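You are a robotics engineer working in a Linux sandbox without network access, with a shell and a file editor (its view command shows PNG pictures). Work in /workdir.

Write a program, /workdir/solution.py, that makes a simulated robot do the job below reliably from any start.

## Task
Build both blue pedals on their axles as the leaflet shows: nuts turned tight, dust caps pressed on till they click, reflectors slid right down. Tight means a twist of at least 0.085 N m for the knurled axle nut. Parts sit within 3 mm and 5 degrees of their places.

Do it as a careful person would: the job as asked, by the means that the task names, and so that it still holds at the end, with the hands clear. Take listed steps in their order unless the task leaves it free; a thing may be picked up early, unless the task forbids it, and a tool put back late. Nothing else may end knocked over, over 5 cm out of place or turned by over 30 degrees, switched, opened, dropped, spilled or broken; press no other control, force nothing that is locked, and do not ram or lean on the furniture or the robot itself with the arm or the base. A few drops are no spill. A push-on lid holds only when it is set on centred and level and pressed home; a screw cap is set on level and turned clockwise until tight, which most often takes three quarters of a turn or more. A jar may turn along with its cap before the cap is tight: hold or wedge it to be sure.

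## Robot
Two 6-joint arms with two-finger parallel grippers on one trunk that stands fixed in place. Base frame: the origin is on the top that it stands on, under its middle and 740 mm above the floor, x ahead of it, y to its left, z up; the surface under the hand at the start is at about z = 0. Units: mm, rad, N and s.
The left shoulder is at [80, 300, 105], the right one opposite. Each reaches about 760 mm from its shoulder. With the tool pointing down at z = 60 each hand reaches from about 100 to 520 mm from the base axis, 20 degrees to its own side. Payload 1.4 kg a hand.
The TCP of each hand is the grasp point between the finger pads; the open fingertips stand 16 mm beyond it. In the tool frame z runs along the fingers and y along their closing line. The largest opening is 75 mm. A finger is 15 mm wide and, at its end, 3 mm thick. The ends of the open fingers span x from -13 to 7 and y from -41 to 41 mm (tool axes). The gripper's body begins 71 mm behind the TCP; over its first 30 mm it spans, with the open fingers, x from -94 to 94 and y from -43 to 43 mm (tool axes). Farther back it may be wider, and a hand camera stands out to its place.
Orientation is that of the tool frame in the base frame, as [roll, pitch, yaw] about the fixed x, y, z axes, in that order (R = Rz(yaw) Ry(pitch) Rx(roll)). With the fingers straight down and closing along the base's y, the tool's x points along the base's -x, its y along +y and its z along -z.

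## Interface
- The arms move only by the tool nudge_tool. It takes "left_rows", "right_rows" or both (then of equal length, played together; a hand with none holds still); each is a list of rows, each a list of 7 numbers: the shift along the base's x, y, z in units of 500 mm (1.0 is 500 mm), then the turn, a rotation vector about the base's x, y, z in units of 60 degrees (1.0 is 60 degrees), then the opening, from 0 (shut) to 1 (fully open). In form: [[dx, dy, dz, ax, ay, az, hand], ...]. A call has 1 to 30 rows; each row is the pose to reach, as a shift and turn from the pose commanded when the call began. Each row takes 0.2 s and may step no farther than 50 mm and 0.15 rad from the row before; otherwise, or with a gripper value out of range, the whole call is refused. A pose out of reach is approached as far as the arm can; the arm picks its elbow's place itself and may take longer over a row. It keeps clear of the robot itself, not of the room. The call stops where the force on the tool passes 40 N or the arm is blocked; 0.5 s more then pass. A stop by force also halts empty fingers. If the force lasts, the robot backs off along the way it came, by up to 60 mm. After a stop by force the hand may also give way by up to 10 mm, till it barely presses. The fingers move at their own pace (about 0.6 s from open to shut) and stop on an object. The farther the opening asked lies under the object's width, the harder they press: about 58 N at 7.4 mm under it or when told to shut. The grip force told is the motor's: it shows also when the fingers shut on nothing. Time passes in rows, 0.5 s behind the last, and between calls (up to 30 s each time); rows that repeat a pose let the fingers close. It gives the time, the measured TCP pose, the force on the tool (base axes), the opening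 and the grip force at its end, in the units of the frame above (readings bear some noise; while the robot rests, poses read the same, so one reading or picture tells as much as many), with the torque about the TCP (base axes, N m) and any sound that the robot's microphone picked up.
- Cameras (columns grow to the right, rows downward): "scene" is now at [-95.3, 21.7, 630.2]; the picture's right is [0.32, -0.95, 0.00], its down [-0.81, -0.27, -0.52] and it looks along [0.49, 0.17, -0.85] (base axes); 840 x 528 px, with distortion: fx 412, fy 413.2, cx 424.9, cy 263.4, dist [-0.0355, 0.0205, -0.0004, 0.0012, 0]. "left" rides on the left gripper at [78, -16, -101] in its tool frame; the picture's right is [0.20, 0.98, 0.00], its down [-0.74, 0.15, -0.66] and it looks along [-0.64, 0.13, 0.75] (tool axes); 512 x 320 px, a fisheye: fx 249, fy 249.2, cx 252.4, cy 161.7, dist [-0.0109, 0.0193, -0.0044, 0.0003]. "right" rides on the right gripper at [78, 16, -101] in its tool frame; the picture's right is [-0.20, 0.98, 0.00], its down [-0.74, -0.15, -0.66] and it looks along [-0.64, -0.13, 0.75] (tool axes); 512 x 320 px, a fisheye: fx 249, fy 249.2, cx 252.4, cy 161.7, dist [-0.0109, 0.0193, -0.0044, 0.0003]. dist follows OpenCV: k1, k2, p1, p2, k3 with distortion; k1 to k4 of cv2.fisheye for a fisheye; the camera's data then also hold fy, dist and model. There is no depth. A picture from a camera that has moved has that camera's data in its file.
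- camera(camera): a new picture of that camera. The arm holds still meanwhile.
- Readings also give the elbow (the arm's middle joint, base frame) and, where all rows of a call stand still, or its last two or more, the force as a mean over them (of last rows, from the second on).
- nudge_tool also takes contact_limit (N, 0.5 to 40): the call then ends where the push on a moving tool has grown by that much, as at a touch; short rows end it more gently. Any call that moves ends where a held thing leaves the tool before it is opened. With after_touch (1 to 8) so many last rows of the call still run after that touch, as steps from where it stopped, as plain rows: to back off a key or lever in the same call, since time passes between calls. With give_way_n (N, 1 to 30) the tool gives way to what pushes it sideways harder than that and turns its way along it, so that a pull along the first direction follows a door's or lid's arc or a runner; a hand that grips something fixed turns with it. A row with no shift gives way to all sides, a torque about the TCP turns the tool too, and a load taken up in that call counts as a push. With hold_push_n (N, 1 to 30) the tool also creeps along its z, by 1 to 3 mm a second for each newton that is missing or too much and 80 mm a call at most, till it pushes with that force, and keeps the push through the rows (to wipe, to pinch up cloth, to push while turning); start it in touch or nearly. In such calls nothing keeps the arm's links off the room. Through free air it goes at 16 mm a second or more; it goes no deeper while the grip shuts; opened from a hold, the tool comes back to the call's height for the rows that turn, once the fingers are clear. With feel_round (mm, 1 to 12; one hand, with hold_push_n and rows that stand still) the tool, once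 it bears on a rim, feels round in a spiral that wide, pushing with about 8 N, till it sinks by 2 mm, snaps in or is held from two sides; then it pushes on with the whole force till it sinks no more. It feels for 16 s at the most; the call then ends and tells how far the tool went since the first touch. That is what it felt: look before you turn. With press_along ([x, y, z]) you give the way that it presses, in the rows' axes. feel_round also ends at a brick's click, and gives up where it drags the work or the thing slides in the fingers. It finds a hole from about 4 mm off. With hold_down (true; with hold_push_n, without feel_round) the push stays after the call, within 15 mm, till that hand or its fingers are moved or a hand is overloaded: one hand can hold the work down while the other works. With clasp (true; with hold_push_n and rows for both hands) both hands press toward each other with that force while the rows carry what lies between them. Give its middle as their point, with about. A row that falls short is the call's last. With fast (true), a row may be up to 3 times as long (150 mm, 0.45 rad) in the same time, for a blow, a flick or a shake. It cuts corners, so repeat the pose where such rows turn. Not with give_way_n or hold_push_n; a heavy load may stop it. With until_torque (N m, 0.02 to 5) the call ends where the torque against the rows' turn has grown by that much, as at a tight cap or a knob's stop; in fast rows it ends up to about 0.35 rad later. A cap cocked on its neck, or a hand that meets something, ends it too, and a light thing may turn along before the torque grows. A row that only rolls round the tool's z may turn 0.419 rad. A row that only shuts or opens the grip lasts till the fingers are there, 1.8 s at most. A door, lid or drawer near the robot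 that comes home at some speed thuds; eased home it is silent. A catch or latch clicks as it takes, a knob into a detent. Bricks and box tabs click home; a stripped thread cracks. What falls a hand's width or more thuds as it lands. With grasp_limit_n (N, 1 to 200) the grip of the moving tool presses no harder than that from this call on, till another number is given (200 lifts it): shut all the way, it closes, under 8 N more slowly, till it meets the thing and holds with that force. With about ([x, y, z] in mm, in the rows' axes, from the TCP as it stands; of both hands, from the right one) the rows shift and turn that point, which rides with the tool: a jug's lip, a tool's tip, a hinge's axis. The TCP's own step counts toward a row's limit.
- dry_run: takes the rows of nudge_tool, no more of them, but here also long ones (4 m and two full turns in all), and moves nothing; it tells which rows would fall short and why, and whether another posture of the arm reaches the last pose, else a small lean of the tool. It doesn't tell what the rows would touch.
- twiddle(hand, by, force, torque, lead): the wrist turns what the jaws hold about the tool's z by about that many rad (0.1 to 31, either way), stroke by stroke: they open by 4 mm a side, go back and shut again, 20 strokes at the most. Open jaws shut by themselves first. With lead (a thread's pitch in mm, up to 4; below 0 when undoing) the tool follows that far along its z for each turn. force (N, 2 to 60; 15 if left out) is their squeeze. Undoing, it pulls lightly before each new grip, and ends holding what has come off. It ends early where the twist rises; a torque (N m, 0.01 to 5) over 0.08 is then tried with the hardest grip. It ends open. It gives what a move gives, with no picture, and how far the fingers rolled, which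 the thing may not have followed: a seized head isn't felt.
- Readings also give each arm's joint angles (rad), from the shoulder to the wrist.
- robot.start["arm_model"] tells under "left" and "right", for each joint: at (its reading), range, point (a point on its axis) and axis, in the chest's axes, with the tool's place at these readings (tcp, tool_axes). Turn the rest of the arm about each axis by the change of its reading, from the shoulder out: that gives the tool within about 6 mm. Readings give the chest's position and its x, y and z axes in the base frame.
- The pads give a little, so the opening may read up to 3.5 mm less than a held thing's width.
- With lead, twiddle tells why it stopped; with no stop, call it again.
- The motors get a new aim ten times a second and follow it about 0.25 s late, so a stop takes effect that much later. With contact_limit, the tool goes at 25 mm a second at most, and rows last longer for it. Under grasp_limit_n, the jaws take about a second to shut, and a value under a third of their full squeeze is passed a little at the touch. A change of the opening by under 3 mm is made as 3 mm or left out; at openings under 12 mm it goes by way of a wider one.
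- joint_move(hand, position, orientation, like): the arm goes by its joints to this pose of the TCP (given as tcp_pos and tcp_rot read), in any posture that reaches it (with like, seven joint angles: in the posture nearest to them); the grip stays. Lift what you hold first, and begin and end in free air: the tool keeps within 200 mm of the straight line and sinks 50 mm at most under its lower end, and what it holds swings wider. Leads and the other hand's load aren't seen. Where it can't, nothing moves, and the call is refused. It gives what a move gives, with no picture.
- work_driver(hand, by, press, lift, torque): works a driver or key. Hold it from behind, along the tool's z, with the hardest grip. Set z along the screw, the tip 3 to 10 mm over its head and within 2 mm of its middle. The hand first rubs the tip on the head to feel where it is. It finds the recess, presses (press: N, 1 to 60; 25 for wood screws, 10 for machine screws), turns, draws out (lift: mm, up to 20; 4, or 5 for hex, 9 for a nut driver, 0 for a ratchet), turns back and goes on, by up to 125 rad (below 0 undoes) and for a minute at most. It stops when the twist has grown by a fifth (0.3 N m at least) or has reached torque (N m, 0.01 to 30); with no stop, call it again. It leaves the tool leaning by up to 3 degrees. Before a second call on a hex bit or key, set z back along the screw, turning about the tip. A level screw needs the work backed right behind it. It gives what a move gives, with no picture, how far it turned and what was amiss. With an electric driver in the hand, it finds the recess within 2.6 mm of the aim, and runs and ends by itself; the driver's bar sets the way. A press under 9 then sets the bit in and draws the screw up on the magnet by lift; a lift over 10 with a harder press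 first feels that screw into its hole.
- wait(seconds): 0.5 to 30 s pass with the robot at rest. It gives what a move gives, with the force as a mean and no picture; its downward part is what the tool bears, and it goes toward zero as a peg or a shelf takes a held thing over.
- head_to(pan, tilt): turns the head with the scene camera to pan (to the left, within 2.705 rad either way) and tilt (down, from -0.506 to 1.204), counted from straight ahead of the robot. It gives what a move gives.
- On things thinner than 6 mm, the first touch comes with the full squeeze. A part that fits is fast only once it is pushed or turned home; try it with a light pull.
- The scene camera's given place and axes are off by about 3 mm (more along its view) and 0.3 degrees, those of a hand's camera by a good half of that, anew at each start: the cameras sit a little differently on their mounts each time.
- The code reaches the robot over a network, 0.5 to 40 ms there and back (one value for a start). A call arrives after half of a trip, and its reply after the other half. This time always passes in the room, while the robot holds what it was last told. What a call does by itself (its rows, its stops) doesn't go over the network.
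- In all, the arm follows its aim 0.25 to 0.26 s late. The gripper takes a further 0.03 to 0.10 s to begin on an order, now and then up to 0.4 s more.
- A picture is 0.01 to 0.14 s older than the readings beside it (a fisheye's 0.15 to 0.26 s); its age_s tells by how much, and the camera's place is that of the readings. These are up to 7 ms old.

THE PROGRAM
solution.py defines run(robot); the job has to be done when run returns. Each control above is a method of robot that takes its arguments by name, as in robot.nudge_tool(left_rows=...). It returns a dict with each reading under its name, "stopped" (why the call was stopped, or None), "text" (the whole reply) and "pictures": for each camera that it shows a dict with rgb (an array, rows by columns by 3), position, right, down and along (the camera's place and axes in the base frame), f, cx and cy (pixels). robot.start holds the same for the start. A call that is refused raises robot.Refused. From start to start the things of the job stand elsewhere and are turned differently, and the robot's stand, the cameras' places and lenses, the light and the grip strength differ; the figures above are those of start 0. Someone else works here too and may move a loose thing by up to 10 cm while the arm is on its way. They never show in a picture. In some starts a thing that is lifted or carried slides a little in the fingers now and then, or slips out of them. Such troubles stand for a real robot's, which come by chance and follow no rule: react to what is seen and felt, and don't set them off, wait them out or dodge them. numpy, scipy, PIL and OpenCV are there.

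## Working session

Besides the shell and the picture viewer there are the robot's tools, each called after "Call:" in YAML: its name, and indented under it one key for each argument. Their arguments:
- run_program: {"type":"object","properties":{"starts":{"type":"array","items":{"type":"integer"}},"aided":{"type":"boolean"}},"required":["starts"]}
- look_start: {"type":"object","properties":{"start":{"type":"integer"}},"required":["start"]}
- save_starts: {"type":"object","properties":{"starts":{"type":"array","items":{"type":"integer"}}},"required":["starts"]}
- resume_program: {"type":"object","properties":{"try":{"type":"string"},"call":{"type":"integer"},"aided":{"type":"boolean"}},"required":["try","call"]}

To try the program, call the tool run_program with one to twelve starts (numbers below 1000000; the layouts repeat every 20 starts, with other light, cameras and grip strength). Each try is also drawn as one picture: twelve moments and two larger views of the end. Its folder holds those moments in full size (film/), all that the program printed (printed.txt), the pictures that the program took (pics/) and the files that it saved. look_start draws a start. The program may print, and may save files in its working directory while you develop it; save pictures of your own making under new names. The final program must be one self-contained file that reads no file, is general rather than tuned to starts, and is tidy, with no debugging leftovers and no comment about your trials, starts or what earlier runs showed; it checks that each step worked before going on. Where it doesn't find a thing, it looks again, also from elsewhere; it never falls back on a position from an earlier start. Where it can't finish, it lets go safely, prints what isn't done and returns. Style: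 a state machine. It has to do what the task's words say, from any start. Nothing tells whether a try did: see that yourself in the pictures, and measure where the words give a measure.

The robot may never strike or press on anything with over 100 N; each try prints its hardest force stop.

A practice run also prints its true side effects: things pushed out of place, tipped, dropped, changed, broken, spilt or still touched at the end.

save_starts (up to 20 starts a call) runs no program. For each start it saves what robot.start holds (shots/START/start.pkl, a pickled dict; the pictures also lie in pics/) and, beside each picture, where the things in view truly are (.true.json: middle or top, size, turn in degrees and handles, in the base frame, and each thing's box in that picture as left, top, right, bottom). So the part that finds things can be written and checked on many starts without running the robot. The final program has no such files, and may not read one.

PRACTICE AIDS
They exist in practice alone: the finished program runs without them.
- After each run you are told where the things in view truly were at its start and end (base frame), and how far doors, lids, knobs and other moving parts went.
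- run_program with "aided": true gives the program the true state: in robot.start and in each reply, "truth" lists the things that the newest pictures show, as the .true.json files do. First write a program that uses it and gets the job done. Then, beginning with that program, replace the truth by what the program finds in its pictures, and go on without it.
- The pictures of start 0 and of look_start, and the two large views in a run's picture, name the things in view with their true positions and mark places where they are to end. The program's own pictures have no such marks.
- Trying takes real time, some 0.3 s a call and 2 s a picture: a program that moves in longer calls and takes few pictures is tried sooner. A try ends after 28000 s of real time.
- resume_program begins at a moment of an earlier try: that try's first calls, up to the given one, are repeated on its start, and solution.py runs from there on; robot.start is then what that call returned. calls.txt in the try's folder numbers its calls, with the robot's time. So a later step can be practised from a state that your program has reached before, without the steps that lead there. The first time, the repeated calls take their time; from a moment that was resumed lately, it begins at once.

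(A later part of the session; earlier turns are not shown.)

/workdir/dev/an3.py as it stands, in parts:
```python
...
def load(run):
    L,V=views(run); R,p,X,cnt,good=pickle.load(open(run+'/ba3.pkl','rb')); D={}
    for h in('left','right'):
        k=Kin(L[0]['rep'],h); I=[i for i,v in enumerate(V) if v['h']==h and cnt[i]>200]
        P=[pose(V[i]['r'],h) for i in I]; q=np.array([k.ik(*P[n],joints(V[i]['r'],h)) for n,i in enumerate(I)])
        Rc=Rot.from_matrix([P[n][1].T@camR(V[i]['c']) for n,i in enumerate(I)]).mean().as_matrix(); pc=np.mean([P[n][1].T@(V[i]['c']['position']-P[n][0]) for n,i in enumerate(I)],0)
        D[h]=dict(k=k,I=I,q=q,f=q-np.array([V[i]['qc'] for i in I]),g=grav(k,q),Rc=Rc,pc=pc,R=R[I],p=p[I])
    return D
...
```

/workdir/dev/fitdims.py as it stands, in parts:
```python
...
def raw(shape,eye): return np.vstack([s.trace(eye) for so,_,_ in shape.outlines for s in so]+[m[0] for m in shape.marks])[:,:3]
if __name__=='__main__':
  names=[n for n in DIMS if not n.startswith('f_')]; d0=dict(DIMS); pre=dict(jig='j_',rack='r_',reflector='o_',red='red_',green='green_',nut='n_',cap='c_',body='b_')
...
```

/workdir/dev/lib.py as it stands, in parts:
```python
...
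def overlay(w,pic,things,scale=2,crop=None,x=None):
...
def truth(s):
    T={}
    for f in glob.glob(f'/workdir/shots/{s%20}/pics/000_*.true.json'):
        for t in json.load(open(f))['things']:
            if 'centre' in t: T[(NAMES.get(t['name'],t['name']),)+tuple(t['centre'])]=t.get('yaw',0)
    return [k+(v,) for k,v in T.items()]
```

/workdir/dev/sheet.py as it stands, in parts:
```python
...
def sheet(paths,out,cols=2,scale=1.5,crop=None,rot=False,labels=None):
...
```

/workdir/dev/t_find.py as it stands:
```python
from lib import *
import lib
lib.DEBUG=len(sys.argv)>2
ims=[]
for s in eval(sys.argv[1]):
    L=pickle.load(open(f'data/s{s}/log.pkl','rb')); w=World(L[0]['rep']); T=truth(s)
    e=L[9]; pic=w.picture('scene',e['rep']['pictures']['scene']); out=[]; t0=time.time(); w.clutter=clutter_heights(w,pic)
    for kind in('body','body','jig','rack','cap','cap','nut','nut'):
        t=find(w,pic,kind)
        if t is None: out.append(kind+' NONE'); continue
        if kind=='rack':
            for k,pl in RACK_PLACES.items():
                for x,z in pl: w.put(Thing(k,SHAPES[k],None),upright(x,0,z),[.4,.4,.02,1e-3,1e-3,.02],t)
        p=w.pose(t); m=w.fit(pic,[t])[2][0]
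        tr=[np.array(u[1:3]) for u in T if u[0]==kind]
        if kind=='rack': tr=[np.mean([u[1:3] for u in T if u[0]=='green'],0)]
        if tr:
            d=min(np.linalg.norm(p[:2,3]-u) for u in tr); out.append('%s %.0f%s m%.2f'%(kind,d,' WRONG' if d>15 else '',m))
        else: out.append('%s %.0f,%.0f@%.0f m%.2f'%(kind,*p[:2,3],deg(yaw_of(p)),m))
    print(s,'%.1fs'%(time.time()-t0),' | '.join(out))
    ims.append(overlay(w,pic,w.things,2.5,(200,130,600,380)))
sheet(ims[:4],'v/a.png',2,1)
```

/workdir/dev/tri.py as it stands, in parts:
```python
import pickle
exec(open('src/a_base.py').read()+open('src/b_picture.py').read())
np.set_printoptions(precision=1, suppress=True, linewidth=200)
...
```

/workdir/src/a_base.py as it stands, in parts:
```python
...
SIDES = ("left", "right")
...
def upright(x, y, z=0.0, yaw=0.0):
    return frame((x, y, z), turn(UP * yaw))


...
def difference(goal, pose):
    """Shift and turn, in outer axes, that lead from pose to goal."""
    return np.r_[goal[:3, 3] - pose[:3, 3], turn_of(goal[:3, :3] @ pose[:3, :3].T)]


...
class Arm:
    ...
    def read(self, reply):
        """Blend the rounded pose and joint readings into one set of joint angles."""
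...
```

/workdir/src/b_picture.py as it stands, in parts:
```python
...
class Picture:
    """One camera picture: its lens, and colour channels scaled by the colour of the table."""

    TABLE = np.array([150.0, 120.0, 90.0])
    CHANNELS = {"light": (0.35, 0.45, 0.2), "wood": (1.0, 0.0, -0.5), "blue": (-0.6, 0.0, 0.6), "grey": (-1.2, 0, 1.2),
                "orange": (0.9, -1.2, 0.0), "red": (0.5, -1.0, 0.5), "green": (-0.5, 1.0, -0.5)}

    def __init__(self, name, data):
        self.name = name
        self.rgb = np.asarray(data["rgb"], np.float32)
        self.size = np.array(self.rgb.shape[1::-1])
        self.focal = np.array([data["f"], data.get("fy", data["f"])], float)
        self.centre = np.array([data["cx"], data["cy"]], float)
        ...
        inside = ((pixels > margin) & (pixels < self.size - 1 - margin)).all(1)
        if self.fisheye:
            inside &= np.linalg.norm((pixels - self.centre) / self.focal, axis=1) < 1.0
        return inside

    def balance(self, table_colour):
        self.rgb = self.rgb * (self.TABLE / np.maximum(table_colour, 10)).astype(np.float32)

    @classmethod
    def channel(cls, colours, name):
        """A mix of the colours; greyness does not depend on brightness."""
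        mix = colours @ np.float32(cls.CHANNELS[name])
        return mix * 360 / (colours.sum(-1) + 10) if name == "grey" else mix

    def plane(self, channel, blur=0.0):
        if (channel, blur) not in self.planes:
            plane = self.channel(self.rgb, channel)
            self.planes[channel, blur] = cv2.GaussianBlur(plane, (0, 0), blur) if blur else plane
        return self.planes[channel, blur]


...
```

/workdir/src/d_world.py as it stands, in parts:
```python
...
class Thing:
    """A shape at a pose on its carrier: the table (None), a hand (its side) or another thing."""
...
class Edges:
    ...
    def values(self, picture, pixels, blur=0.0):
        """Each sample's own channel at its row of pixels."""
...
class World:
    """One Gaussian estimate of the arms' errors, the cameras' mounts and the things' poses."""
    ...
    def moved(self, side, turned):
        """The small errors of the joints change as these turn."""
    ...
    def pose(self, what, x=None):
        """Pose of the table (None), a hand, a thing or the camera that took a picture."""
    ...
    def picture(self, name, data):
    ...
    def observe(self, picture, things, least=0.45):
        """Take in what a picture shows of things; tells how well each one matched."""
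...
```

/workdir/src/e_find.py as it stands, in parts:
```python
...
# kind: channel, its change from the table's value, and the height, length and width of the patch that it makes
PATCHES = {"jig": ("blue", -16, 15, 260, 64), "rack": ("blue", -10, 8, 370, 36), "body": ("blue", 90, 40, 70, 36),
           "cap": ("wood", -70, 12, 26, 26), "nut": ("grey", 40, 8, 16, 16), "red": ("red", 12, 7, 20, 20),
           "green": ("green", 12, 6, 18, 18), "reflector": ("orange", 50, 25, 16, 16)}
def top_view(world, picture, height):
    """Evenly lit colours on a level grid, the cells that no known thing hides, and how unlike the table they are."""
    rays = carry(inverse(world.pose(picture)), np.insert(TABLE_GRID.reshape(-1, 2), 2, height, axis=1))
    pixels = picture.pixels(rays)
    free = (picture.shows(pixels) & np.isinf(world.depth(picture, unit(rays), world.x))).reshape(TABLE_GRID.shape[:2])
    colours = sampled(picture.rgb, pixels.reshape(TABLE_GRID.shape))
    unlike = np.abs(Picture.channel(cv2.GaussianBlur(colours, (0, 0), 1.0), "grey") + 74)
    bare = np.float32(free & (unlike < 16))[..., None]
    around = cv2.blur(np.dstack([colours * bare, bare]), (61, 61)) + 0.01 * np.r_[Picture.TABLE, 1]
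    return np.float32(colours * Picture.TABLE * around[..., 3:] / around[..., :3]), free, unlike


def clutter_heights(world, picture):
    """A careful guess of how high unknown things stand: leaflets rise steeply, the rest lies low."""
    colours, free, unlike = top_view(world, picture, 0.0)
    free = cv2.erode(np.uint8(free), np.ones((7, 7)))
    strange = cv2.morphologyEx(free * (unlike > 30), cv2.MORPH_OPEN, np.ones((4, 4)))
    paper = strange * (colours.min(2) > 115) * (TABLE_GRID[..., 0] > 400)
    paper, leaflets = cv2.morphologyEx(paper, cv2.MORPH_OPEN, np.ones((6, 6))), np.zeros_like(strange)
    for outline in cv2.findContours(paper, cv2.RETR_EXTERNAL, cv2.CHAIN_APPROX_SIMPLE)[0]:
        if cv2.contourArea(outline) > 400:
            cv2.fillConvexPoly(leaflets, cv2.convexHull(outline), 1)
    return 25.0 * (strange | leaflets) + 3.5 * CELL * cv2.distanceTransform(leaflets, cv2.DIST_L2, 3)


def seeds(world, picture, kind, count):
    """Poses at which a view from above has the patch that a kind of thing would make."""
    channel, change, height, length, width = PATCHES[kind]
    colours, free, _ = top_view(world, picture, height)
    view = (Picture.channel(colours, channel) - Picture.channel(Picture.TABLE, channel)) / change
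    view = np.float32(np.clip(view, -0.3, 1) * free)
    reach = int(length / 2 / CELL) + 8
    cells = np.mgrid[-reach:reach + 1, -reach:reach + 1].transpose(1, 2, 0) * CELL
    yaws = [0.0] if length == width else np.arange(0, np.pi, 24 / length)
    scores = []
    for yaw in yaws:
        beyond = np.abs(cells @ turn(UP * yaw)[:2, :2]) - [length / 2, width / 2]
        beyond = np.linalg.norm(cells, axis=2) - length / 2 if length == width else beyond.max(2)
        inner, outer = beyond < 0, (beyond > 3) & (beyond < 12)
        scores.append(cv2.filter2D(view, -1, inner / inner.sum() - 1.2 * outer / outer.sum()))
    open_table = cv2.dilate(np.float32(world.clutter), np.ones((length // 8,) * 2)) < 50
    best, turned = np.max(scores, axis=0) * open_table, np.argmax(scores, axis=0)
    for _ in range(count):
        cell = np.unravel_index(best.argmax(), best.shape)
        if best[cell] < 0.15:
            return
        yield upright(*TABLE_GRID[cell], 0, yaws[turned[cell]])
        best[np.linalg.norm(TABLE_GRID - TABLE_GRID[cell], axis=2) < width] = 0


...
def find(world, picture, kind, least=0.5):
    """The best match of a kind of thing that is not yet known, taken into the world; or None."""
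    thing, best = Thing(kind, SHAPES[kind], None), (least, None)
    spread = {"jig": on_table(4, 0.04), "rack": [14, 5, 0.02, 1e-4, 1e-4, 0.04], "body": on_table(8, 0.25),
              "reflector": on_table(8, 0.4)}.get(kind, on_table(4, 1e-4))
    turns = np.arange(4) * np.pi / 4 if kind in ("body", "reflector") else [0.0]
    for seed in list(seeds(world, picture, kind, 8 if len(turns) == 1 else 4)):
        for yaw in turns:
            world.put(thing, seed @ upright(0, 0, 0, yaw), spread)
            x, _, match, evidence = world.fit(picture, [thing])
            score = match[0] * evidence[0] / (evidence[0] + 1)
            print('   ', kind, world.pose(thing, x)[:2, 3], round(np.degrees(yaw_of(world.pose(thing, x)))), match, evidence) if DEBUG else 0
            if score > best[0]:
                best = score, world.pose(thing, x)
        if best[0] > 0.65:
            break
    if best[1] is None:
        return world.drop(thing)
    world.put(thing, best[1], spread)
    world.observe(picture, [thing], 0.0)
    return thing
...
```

View /workdir/v/a.png

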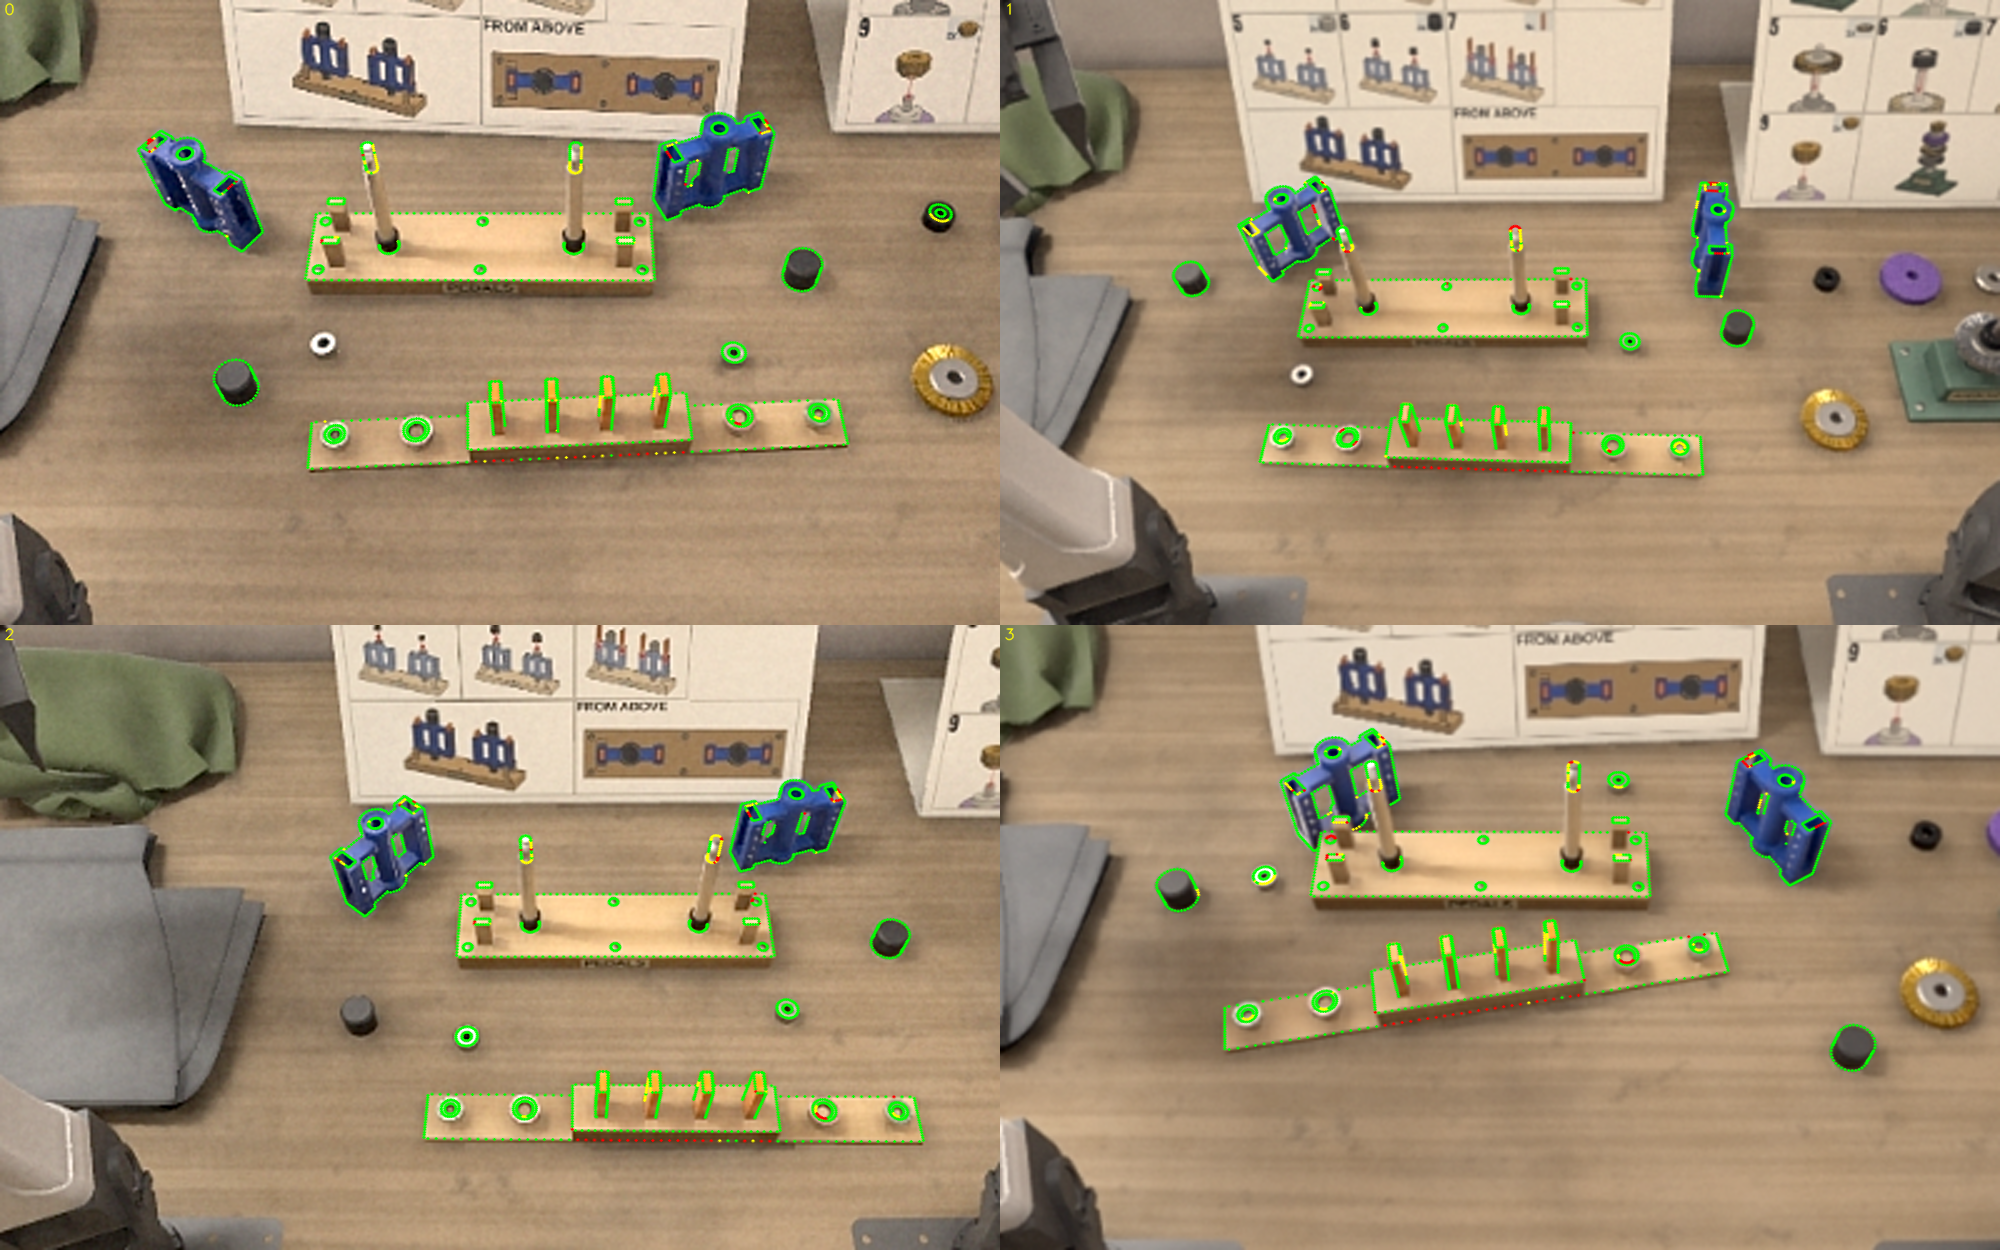

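```bash
cd /workdir && python3 - <<'E'
s=open('src/b_picture.py').read()
s=s.replace('"blue": (-0.6, 0.0, 0.6), "grey": (-1.2, 0, 1.2),','"blue": (-0.66, 0.0, 1.1),')
a=s.index('    @classmethod'); b=s.index('    def plane(')
s=s[:a]+s[b:]
s=s.replace('plane = self.channel(self.rgb, channel)','plane = self.rgb @ np.float32(self.CHANNELS[channel])')
open('src/b_picture.py','w').write(s)
s=open('src/c_shapes.py').read()
s=s.replace('"grey"','"blue"')
open('src/c_shapes.py','w').write(s)
s=open('src/e_find.py').read()
s=s.replace('''    unlike = np.abs(Picture.channel(cv2.GaussianBlur(colours, (0, 0), 1.0), "grey") + 74)
''','''    smooth = cv2.GaussianBlur(colours, (0, 0), 1.0)
    unlike = np.abs(smooth @ Picture.CHANNELS["blue"]) * Picture.TABLE.sum() / (smooth.sum(2) + 10)
''').replace('unlike < 16','unlike < 14').replace('unlike > 30','unlike > 24')
s=s.replace('''    view = (Picture.channel(colours, channel) - Picture.channel(Picture.TABLE, channel)) / change
    view = np.float32(np.clip(view, -0.3, 1) * free)
''','''    view = np.float32(np.clip((colours - Picture.TABLE) @ Picture.CHANNELS[channel] / change, -0.3, 1) * free)
''')
s=s.replace('''{"jig": ("blue", -16, 15, 260, 64), "rack": ("blue", -10, 8, 370, 36), "body": ("blue", 90, 40, 70, 36),
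           "cap": ("wood", -70, 12, 26, 26), "nut": ("grey", 40, 8, 16, 16)''','''{"jig": ("wood", 30, 19, 260, 64), "rack": ("wood", 25, 10, 370, 36), "body": ("blue", 90, 40, 70, 36),
           "cap": ("wood", -50, 12, 26, 26), "nut": ("blue", 25, 8, 16, 16)''').replace('8 if len(turns) == 1','16 if len(turns) == 1')
open('src/e_find.py','w').write(s)
E
export OMP_NUM_THREADS=1 OPENBLAS_NUM_THREADS=1; python3 dev/t_find.py "range(10)" > /tmp/o1 & python3 dev/t_find.py "range(10,20)" > /tmp/o2; wait; cat /tmp/o1 /tmp/o2
```

```text
0 7.5s body 3 m0.58 | body NONE | jig 382,61@90 m0.60 | rack 2 m0.88 | cap 3 m0.94 | cap 3 m0.86 | nut 3 m0.91 | nut 2 m0.94
1 6.9s body 8 m0.69 | body 12 m0.56 | jig 376,64@89 m0.62 | rack 9 m0.88 | cap 7 m0.90 | cap 9 m0.97 | nut 7 m0.91 | nut 9 m0.97
2 6.4s body NONE | body NONE | jig 337,-37@90 m0.60 | rack 3 m0.85 | cap 4 m0.90 | cap 3 m0.94 | nut 5 m0.89 | nut 4 m0.93
3 5.9s body 8 m0.67 | body NONE | jig 380,55@90 m0.72 | rack 6 m0.87 | cap 7 m0.97 | cap 6 m0.84 | nut 5 m0.97 | nut 6 m0.88
4 4.9s body 6 m0.57 | body NONE | jig 379,60@90 m0.67 | rack 5 m0.88 | cap 5 m0.88 | cap 6 m0.96 | nut 6 m0.93 | nut 4 m0.95
5 7.2s body 4 m0.64 | body 2 m0.53 | jig 384,108@90 m0.65 | rack 2 m0.87 | cap 3 m0.97 | cap 2 m0.88 | nut 2 m0.84 | nut 2 m0.86
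6 5.8s body 6 m0.62 | body 6 m0.55 | jig 387,60@90 m0.69 | rack 2 m0.91 | cap 3 m0.97 | cap 2 m0.85 | nut 3 m0.95 | nut 4 m0.97
7 5.9s body 3 m0.66 | body NONE | jig 381,61@90 m0.60 | rack 3 m0.89 | cap 3 m0.97 | cap 3 m0.93 | nut 3 m0.89 | nut 2 m0.92
8 4.8s body 19 WRONG m0.61 | body NONE | jig 393,64@90 m0.69 | rack 9 m0.86 | cap 9 m0.97 | cap 10 m0.86 | nut 10 m0.94 | nut 9 m0.95
9 5.8s body 2 m0.63 | body NONE | jig 333,108@90 m0.65 | rack 3 m0.86 | cap 5 m0.92 | cap 3 m0.98 | nut 4 m0.87 | nut 3 m0.94
10 5.7s body 2 m0.60 | body 2 m0.56 | jig 385,60@91 m0.68 | rack 1 m0.88 | cap 1 m0.88 | cap 3 m0.95 | nut 1 m0.95 | nut 2 m0.89
11 8.8s body 10 m0.54 | body NONE | jig 339,-43@90 m0.66 | rack 5 m0.90 | cap 6 m0.94 | cap 6 m0.86 | nut 6 m0.97 | nut 6 m0.97
12 5.1s body 3 m0.59 | body NONE | jig 386,58@90 m0.69 | rack 2 m0.89 | cap 3 m0.95 | cap 2 m0.87 | nut 2 m0.95 | nut 4 m0.92
13 5.9s body 4 m0.66 | body NONE | jig 381,61@90 m0.69 | rack 4 m0.86 | cap 3 m0.98 | cap 332 WRONG m0.65 | nut 5 m0.96 | nut 2 m0.98
14 5.0s body 12 m0.59 | body NONE | jig 338,16@90 m0.67 | rack 7 m0.91 | cap 7 m0.98 | cap 8 m0.85 | nut 8 m0.94 | nut 8 m0.94
15 5.9s body 7 m0.62 | body NONE | jig 389,58@90 m0.60 | rack 5 m0.87 | cap 4 m0.86 | cap 6 m0.94 | nut 4 m0.86 | nut 6 m0.84
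16 5.8s body 4 m0.65 | body 3 m0.58 | jig 381,59@90 m0.62 | rack 4 m0.87 | cap 3 m0.97 | cap 5 m0.86 | nut 3 m0.95 | nut 2 m0.91
17 5.9s body 12 m0.59 | body NONE | jig 378,20@90 m0.62 | rack 11 m0.89 | cap 13 m0.93 | cap 12 m0.88 | nut 11 m0.88 | nut 11 m0.94
18 5.9s body 2 m0.64 | body NONE | jig 382,58@90 m0.65 | rack 3 m0.89 | cap 3 m0.96 | cap 5 m0.88 | nut 4 m0.90 | nut 3 m0.94
19 5.8s body 6 m0.57 | body NONE | jig 381,54@90 m0.70 | rack 6 m0.87 | cap 7 m0.97 | cap 7 m0.86 | nut 6 m0.95 | nut 6 m0.96
```

```bash
cd /workdir && python3 - <<'E'
s=open('src/b_picture.py').read()
s=s.replace('"blue": (-0.66, 0.0, 1.1),','"blue": (-0.6, 0.0, 0.6), "steel": (-0.66, 0.0, 1.1),')
open('src/b_picture.py','w').write(s)
s=open('src/c_shapes.py').read()
s=s.replace('8.45), "blue"','8.45), "steel"')
open('src/c_shapes.py','w').write(s)
s=open('src/e_find.py').read()
s=s.replace('CHANNELS["blue"]','CHANNELS["steel"]').replace('"nut": ("blue"','"nut": ("steel"')
open('src/e_find.py','w').write(s)
E
export OMP_NUM_THREADS=1 OPENBLAS_NUM_THREADS=1; python3 dev/t_find.py "range(10)" > /tmp/o1 & python3 dev/t_find.py "range(10,20)" > /tmp/o2; wait; cat /tmp/o1 /tmp/o2
```

```text
0 3.1s body 3 m0.78 | body 4 m0.83 | jig 386,62@90 m0.68 | rack 3 m0.88 | cap 2 m0.94 | cap 3 m0.86 | nut 3 m0.91 | nut 2 m0.94
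1 3.2s body 1 m0.82 | body 2 m0.81 | jig 386,58@90 m0.72 | rack 2 m0.88 | cap 3 m0.90 | cap 3 m0.97 | nut 3 m0.90 | nut 4 m0.96
2 2.8s body 3 m0.69 | body 2 m0.74 | jig 336,-39@90 m0.69 | rack 2 m0.85 | cap 2 m0.90 | cap 1 m0.94 | nut 2 m0.90 | nut 2 m0.93
3 3.1s body 4 m0.76 | body 3 m0.77 | jig 384,57@90 m0.78 | rack 2 m0.89 | cap 3 m0.97 | cap 2 m0.84 | nut 2 m0.96 | nut 3 m0.88
4 3.1s body 6 m0.81 | body 3 m0.79 | jig 387,64@90 m0.73 | rack 5 m0.89 | cap 5 m0.88 | cap 5 m0.96 | nut 4 m0.93 | nut 5 m0.95
5 3.8s body 3 m0.78 | body 4 m0.63 | jig 387,110@90 m0.70 | rack 2 m0.88 | cap 3 m0.97 | cap 2 m0.88 | nut 3 m0.83 | nut 3 m0.86
6 3.2s body 1 m0.82 | body 1 m0.84 | jig 385,60@90 m0.75 | rack 0 m0.91 | cap 0 m0.97 | cap 1 m0.85 | nut 1 m0.95 | nut 1 m0.97
7 4.0s body 1 m0.78 | body 3 m0.79 | jig 385,62@90 m0.65 | rack 2 m0.89 | cap 1 m0.97 | cap 2 m0.93 | nut 2 m0.89 | nut 3 m0.91
8 3.1s body 7 m0.74 | body 7 m0.85 | jig 390,64@90 m0.75 | rack 6 m0.88 | cap 6 m0.97 | cap 6 m0.86 | nut 7 m0.95 | nut 6 m0.95
9 2.9s body 6 m0.73 | body 7 m0.70 | jig 340,111@90 m0.69 | rack 5 m0.86 | cap 4 m0.92 | cap 5 m0.97 | nut 4 m0.86 | nut 6 m0.94
10 2.8s body 6 m0.78 | body 8 m0.74 | jig 389,63@90 m0.73 | rack 4 m0.90 | cap 5 m0.88 | cap 6 m0.96 | nut 6 m0.94 | nut 7 m0.89
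11 3.0s body 3 m0.79 | body 3 m0.83 | jig 337,-42@90 m0.74 | rack 3 m0.90 | cap 3 m0.94 | cap 4 m0.85 | nut 4 m0.97 | nut 3 m0.97
12 3.8s body 1 m0.70 | body 1 m0.64 | jig 385,60@90 m0.75 | rack 1 m0.89 | cap 0 m0.95 | cap 1 m0.86 | nut 2 m0.95 | nut 1 m0.92
13 3.2s body 4 m0.77 | body 5 m0.67 | jig 384,63@90 m0.75 | rack 2 m0.87 | cap 3 m0.98 | cap 329 WRONG m0.64 | nut 3 m0.96 | nut 3 m0.97
14 3.2s body 8 m0.71 | body 7 m0.77 | jig 342,12@90 m0.72 | rack 7 m0.91 | cap 7 m0.98 | cap 8 m0.84 | nut 8 m0.93 | nut 9 m0.94
15 4.6s body 6 m0.78 | body 8 m0.65 | jig 390,60@90 m0.67 | rack 6 m0.87 | cap 5 m0.86 | cap 7 m0.94 | nut 5 m0.86 | nut 7 m0.84
16 2.7s body 1 m0.76 | body 3 m0.80 | jig 388,60@90 m0.71 | rack 3 m0.87 | cap 5 m0.97 | cap 1 m0.86 | nut 3 m0.95 | nut 5 m0.91
17 3.0s body 8 m0.68 | body 5 m0.78 | jig 386,16@90 m0.69 | rack 5 m0.90 | cap 6 m0.95 | cap 6 m0.88 | nut 6 m0.88 | nut 6 m0.93
18 3.0s body 1 m0.81 | body 1 m0.67 | jig 385,59@90 m0.73 | rack 1 m0.90 | cap 3 m0.96 | cap 2 m0.88 | nut 1 m0.90 | nut 2 m0.93
19 3.4s body 2 m0.71 | body 2 m0.76 | jig 387,59@90 m0.76 | rack 2 m0.89 | cap 3 m0.97 | cap 3 m0.86 | nut 3 m0.95 | nut 3 m0.95
```

```bash
cd /workdir && export OMP_NUM_THREADS=1 OPENBLAS_NUM_THREADS=1; python3 dev/t_find.py "[13]" 1 | grep cap
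cat > dev/t_cal.py <<'E'
from lib import *
def survey(L):
    w=World(L[0]['rep']); pic=w.picture('scene',L[9]['rep']['pictures']['scene']); w.clutter=clutter_heights(w,pic)
    for kind in('body','body','jig','rack','cap','cap','nut','nut'):
        t=find(w,pic,kind)
        if kind=='rack':
            for k,pl in RACK_PLACES.items():
                for x,z in pl: w.put(Thing(k,SHAPES[k],None),upright(x,0,z),[.4,.4,.02,1e-3,1e-3,.02],t)
    return w
def sync(w,e):
    for h in SIDES:
        a=w.arms[h]; w.moved(h,e['q'][h]-a.q); a.q=e['q'][h]; a.command=e['c'][h]; a.width=e['w'][h]
if __name__=='__main__':
  for s in eval(sys.argv[1]):
    L=pickle.load(open(f'data/s{s}/log.pkl','rb')); w=survey(L); T=truth(s); ims=[]; out=[]
    for e in L[10:]:
        if e['tag']!='pic': continue
        sync(w,e); h=e['cam']; t0=time.time(); pic=w.picture(h,e['rep']['pictures'][h]); before=w.pose(h)
        r=w.observe(pic,w.things+w.fingers[h])
        ev=np.array(list(r.values())); d=difference(w.pose(h),before)
        out.append('%.2f(%.1f)'%((ev[:,0]*ev[:,1]).sum()/ev[:,1].sum(),np.linalg.norm(d[:3])))
        if len(sys.argv)>2: print(h,'%.2fs'%(time.time()-t0),d[:3],deg(d[3:]),' '.join('%s %.2f/%.0f'%(t.kind[:3],m,v) for t,(m,v) in r.items() if v>0))
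        ims.append(overlay(w,pic,w.things+w.fingers[h],1.25)[::-1,::-1])
    err=[min(np.linalg.norm(w.pose(t)[:2,3]-u[1:3]) for u in T if u[0]==t.kind) for t in w.things if t.kind in('body','nut','cap','green')]
    print(s,' '.join(out),np.array(err).round(1)); sheet(ims,'v/a.png',3,1)
E
python3 dev/t_cal.py [2] 1
```

```text
    cap [ 426.24 -298.54] 0 [0.38] [11.37]
    cap [ 67.82 379.6 ] 0 [0.14] [11.17]
    cap [ 424.87 -118.45] 0 [0.98] [11.17]
    cap [ 427.35 -298.81] 0 [0.39] [11.37]
    cap [ 67.97 379.32] 0 [0.15] [11.17]
    cap [  69.4  -378.78] 0 [0.13] [11.17]
    cap [ 273.73 -280.5 ] 0 [0.28] [10.97]
    cap [140.23 341.81] 0 [0.26] [11.17]
    cap [ 140.68 -336.8 ] 0 [0.35] [11.17]
    cap [347.33 438.43] 0 [0.03] [11.17]
    cap [ 607.56 -214.2 ] 0 [0.33] [11.57]
    cap [303.12 -78.5 ] 0 [0.21] [11.17]
    cap [220.23 437.  ] 0 [0.17] [11.17]
    cap [322.41 438.9 ] 0 [0.06] [11.17]
    cap [364.84 281.1 ] 0 [0.22] [11.17]
    cap [ 365.6  -444.06] 0 [0.64] [11.17]
    cap [127.19 329.17] 0 [0.24] [11.17]
    cap [ 628.41 -217.8 ] 0 [0.26] [11.57]
    cap [ 337.5  -346.47] 0 [0.22] [11.17]
13 3.3s body 4 m0.77 | body 5 m0.67 | jig 384,63@90 m0.75 | rack 2 m0.87 | cap 3 m0.98 | cap 329 WRONG m0.64 | nut 3 m0.96 | nut 3 m0.97
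left 0.31s [-1.83  3.74  0.85] [ 0.08  3.53 -0.94] bod 0.76/51 jig 0.77/36 cap 0.96/11 nut 0.89/10 nut 0.85/1 fin 0.82/8 fin 0.91/8
left 0.67s [ 1.06  0.73 -2.2 ] [0.18 0.18 0.13] bod 0.80/27 bod 0.71/50 jig 0.73/59 rac 0.98/8 red 0.96/13 gre 0.97/4 ref 0.85/6 ref 0.62/12 ref 0.75/12 cap 0.90/11 nut 0.86/10 nut 0.77/5 fin 0.32/8 fin 0.83/8
left 0.24s [ 1.01  1.66 -0.44] [0.26 0.   0.07] bod 0.64/44 bod 0.77/49 jig 0.72/56 rac 0.94/15 red 0.76/10 red 0.94/13 gre 0.84/10 gre 0.89/10 ref 0.65/12 ref 0.59/12 ref 0.58/12 ref 0.70/12 cap 0.73/11 cap 0.99/2 nut 0.77/2 nut 0.94/10 fin 0.97/8 fin 0.94/8
left 0.12s [-0.66 -0.7  -0.18] [-0.02  0.08 -0.15] bod 0.83/17 nut 0.71/10 fin 0.78/8 fin 0.74/8
right 0.31s [-0.93  0.14  4.05] [ 0.55  0.48 -2.85] bod 0.77/44 jig 0.67/37 cap 0.94/11 nut 0.83/4 nut 0.89/1 fin 0.91/8 fin 0.75/8
right 0.28s [-1.99  0.7  -0.14] [0.02 0.09 0.03] bod 0.57/13 bod 0.73/44 jig 0.65/36 rac 0.97/6 red 0.91/13 gre 0.83/10 ref 0.66/5 ref 0.60/13 cap 0.96/8 cap 0.75/1 nut 0.70/6 nut 0.94/2 fin 0.76/8 fin 0.92/8
right 0.25s [ 0.6  -0.85 -0.45] [-0.19 -0.17  0.05] bod 0.67/55 bod 0.76/32 jig 0.78/45 rac 0.91/12 red 0.97/13 red 0.87/10 gre 0.91/10 gre 0.93/10 ref 0.69/12 ref 0.61/12 ref 0.61/16 ref 0.72/12 cap 0.94/11 cap 0.90/11 nut 0.87/10 nut 0.93/10 fin 0.92/8 fin 0.78/8
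right 0.11s [-0.78 -0.13 -0.12] [-0.04  0.1   0.11] jig 0.79/9 rac 0.97/1 cap 0.97/11 fin 0.91/8 fin 0.96/8
2 0.81(4.2) 0.76(2.5) 0.76(2.0) 0.78(1.0) 0.76(4.2) 0.74(2.1) 0.78(1.1) 0.91(0.8) [1.6 1.9 1.6 1.2 1.3 1.  2.  1.8]
```

View /workdir/v/a.png

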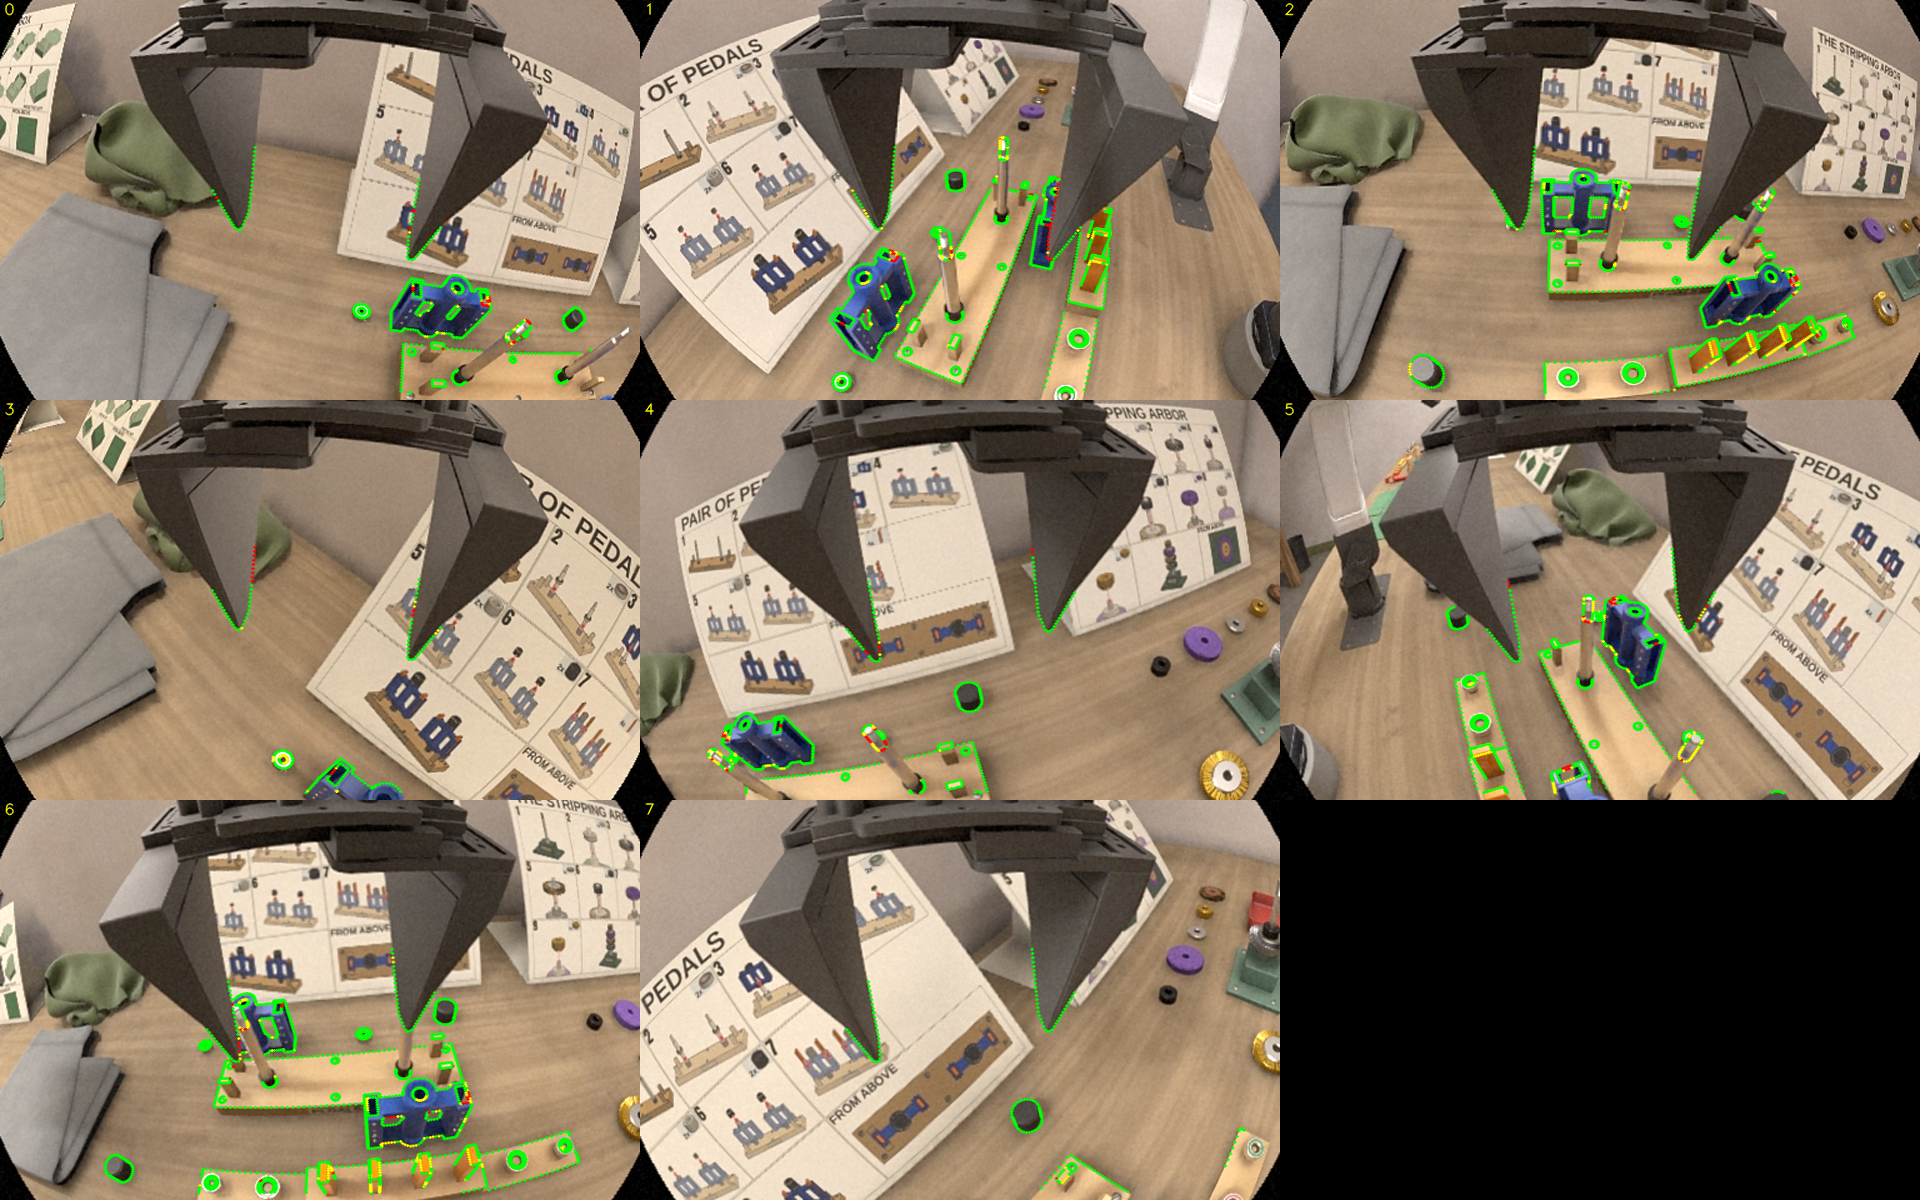

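```bash
cd /workdir && python3 - <<'E'
s=open('src/e_find.py').read()
s=s.replace('colours, free, _ = top_view(world, picture, height)','colours, free, unlike = top_view(world, picture, height)')
s=s.replace('''    reach = int(length''','''    crowd = np.maximum(view, free & (unlike > 24))
    reach = int(length''')
s=s.replace('cv2.filter2D(view, -1, inner / inner.sum() - 1.2 * outer / outer.sum())','cv2.filter2D(view, -1, inner / inner.sum()) - cv2.filter2D(crowd, -1, outer / outer.sum())')
open('src/e_find.py','w').write(s)
E
export OMP_NUM_THREADS=1 OPENBLAS_NUM_THREADS=1; python3 dev/t_cal.py "range(10)" > /tmp/o1 & python3 dev/t_cal.py "range(10,20)" > /tmp/o2; wait; cat /tmp/o1 /tmp/o2
```

```text
0 0.79(6.2) 0.76(3.1) 0.82(2.1) 0.80(0.6) 0.82(4.3) 0.75(2.2) 0.81(1.0) 0.84(1.4) [1.9 2.2 1.9 2.1 2.3 2.4 2.3 1.6]
1 0.78(1.8) 0.81(4.5) 0.79(1.1) 0.82(0.9) 0.80(7.9) 0.78(1.5) 0.78(0.5) 0.80(0.6) [4.  2.4 3.6 2.5 3.5 3.6 2.6 3.3]
2 0.84(4.4) 0.78(2.4) 0.76(2.0) 0.74(0.7) 0.78(4.2) 0.75(1.6) 0.79(1.0) 0.91(0.7) [1.3 1.2 1.  0.7 1.1 1.7 1.4]
3 0.74(6.5) 0.78(3.1) 0.81(1.8) 0.77(1.1) 0.68(9.4) 0.65(3.4) 0.65(0.9) 0.78(0.9) [4.5 3.5 4.2 2.7 4.  3.1 3.5 3.9]
4 0.78(7.1) 0.74(2.9) 0.81(1.2) 0.79(1.1) 0.74(7.6) 0.71(1.9) 0.75(1.8) 0.74(1.0) [3.3 2.1 2.7 2.7 1.3 3.3 2.  2.9]
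5 0.72(6.2) 0.74(4.0) 0.75(1.5) 0.71(1.6) 0.72(7.6) 0.72(3.3) 0.72(0.5) 0.70(0.6) [2.3 2.  2.6 2.2 2.8 2.5 3.2 2.9]
6 0.73(6.6) 0.71(3.8) 0.77(0.8) 0.73(0.7) 0.73(4.7) 0.72(1.5) 0.74(1.3) 0.79(0.8) [0.6 0.6 1.  0.5 0.1 0.5 1.1 0.8]
7 0.76(6.1) 0.76(2.4) 0.84(1.2) 0.79(0.8) 0.78(9.0) 0.72(3.3) 0.76(0.7) 0.94(0.3) [1.2 2.7 2.2 2.4 1.3 1.8 2.  2.5]
8 0.75(7.2) 0.74(4.5) 0.78(1.4) 0.76(1.1) 0.80(4.2) 0.72(2.8) 0.81(1.2) 0.95(0.8) [4.1 4.4 4.5 3.8 4.4 4.8 3.8]
9 0.73(4.4) 0.76(1.8) 0.78(1.7) 0.75(0.3) 0.75(6.1) 0.72(3.1) 0.78(0.3) 0.73(1.0) [3.6 3.  1.7 0.3 3.7 1.2 3.4]
10 0.76(6.4) 0.80(3.7) 0.81(1.0) 0.76(0.8) 0.78(5.4) 0.78(1.2) 0.81(1.4) 0.75(1.5) [4.1 3.8 3.7 2.4 4.5 3.3 4.3 4.4]
11 0.73(5.6) 0.75(3.5) 0.78(1.5) 0.74(2.1) 0.78(5.2) 0.76(3.2) 0.81(1.5) 0.82(0.7) [1.  1.1 0.6 1.1 0.9 0.6 0.7 1.1]
12 0.77(5.0) 0.78(5.0) 0.78(1.3) 0.77(1.6) 0.73(4.7) 0.67(2.3) 0.75(0.8) 0.80(0.8) [0.3 0.9 0.8 0.9 0.7 1.  1.9 1. ]
13 0.82(7.4) 0.81(4.4) 0.83(0.8) 0.74(0.7) 0.81(8.7) 0.76(3.5) 0.78(0.8) 0.91(0.4) [2.3 3.4 2.2 2.6 3.2 2.8 2.8 2.4]
14 0.65(7.5) 0.67(2.4) 0.67(0.7) 0.59(0.5) 0.78(7.3) 0.73(1.6) 0.76(0.8) 0.79(0.9) [7.6 6.4 6.8 6.4 6.6 6.6 6.4 7. ]
15 0.82(3.9) 0.82(3.1) 0.81(1.9) 0.82(1.1) 0.78(5.7) 0.76(2.0) 0.80(1.3) 0.82(1.3) [3.6 3.6 2.8 4.  2.5 2.2 3.2]
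16 0.75(6.3) 0.73(4.2) 0.76(1.0) 0.80(0.8) 0.80(5.6) 0.77(0.8) 0.80(1.0) 0.79(0.8) [2.5 3.  3.1 2.1 3.5 1.4 2.7 3.1]
17 0.75(14.3) 0.70(4.7) 0.80(1.4) 0.80(0.8) 0.82(12.8) 0.74(2.8) 0.81(0.4) 0.85(0.4) [5.6 8.4 6.4 7.4 7.5 8.4 8.2 6.9]
18 0.82(7.9) 0.77(4.3) 0.82(1.2) 0.78(1.3) 0.82(6.4) 0.75(1.8) 0.80(1.6) 0.91(1.0) [1.5 1.5 1.  0.3 2.  0.8 1.  1.3]
19 0.84(6.0) 0.80(3.8) 0.80(1.0) 0.81(0.7) 0.83(7.9) 0.80(3.8) 0.84(0.3) 0.96(1.0) [1.1 1.1 1.9 1.5 1.7 1.8 1.4]
```

```bash
cd /workdir && python3 - <<'E'
s=open('src/e_find.py').read()
s=s.replace('crowd = np.maximum(view, free & (unlike > 24))','crowd = np.maximum(view, cv2.morphologyEx(np.uint8(free & (unlike > 24)), cv2.MORPH_OPEN, np.ones((14, 14))))')
open('src/e_find.py','w').write(s)
E
export OMP_NUM_THREADS=1 OPENBLAS_NUM_THREADS=1; python3 dev/t_find.py "range(10)" > /tmp/o1 & python3 dev/t_find.py "range(10,20)" > /tmp/o2; wait; cat /tmp/o1 /tmp/o2 | grep "NONE\|WRONG"; sed -n 1,60p dev/an5.py dev/e4.py
```

```text
from an2 import *
np.set_printoptions(precision=2)
for run in ('runs/006_start0','runs/006_start7'):
  L,V=views(run)
  for h in('left','right'):
    k=Kin(L[0]['rep'],h); res=[];dq=[];cam=[]
    for v in V:
        if v['h']!=h: continue
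        r=v['r']; p,R=pose(r,h); qj=joints(r,h); q=qj.copy()
        for _ in range(2):
            p0,R0,Jm=k.fk(q,True); e=np.r_[p-p0,Rot.from_matrix(R@R0.T).as_rotvec(),qj-q]; w=1/np.r_[[.12]*3,[.001]*3,[.0006]*6]
            q=q+np.linalg.lstsq(np.vstack([Jm,np.eye(6)])*w[:,None],e*w,rcond=None)[0]
        res.append(e*np.r_[[1]*3,[1e3]*9]); 
        cam.append(np.r_[R0.T@(v['c']['position']-p0),Rot.from_matrix(R0.T@camR(v['c'])).as_rotvec()*1e3,R.T@(v['c']['position']-p),Rot.from_matrix(R.T@camR(v['c'])).as_rotvec()*1e3])
    res=np.array(res); print(h,'mean',res.mean(0),'\n   sd',res.std(0)); print('  cam sd',np.std(cam,0), np.mean(cam,0)[:6])
print({k:v for k,v in V[3]['c'].items() if k!='rgb'}); print(L[0]['rep']['arm_model'])
def main(robot,x):
    rng=np.random.default_rng(0); h='left'; a=x.A[h]
    x.jm(h,frame((400,290,170),tool_axes(0,rad(15))))
    q0=a.joints_for(frame((385,60,175),tool_axes(rad(-36),rad(22)))); x.toq(h,q0)
    F=a.FRICTION; s=np.array([1,1,1,-1,1,1.])
    for D,n in((.012,1),(.012,3),(.025,1),(.025,3),(.05,2)):
        for i in range(14):
            q=q0+rng.uniform(-1,1,6)*.004
            back=q-s*(D+F)-a.SAG; end=q+s*F-a.SAG; begin=q-s*(D-F)-a.SAG
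            x.play(h,[back,back]+([begin] if n>1 else [])+[begin+(end-begin)*(k+1)/n for k in range(n)]+[end]*2,tag=f're {D} {n}',goal=q)
            if i%4==0: x.play(h,[end]*3,tag=f'after {D} {n}',goal=q)
    for step in(.002,.005,.010):
        for sg in(1,-1):
            q=a.command+sg*s*.06; x.play(h,[q]*3,tag='load')
            for i in range(10):
                q=q+sg*s*step; x.play(h,[q]*3,tag=f'step {step} {sg}',goal=q)
            x.toq(h,q0)
    for j in (0,3,4):
        x.toq(h,q0-s*.05); x.toq(h,q0); c=a.command.copy()
        for d in list(np.linspace(0,1.8,7))+list(np.linspace(1.8,0,7)):
            e=c.copy(); e[j]-=s[j]*F[j]*d; x.play(h,[e]*2,tag=f'pre {j}',goal=e)
```

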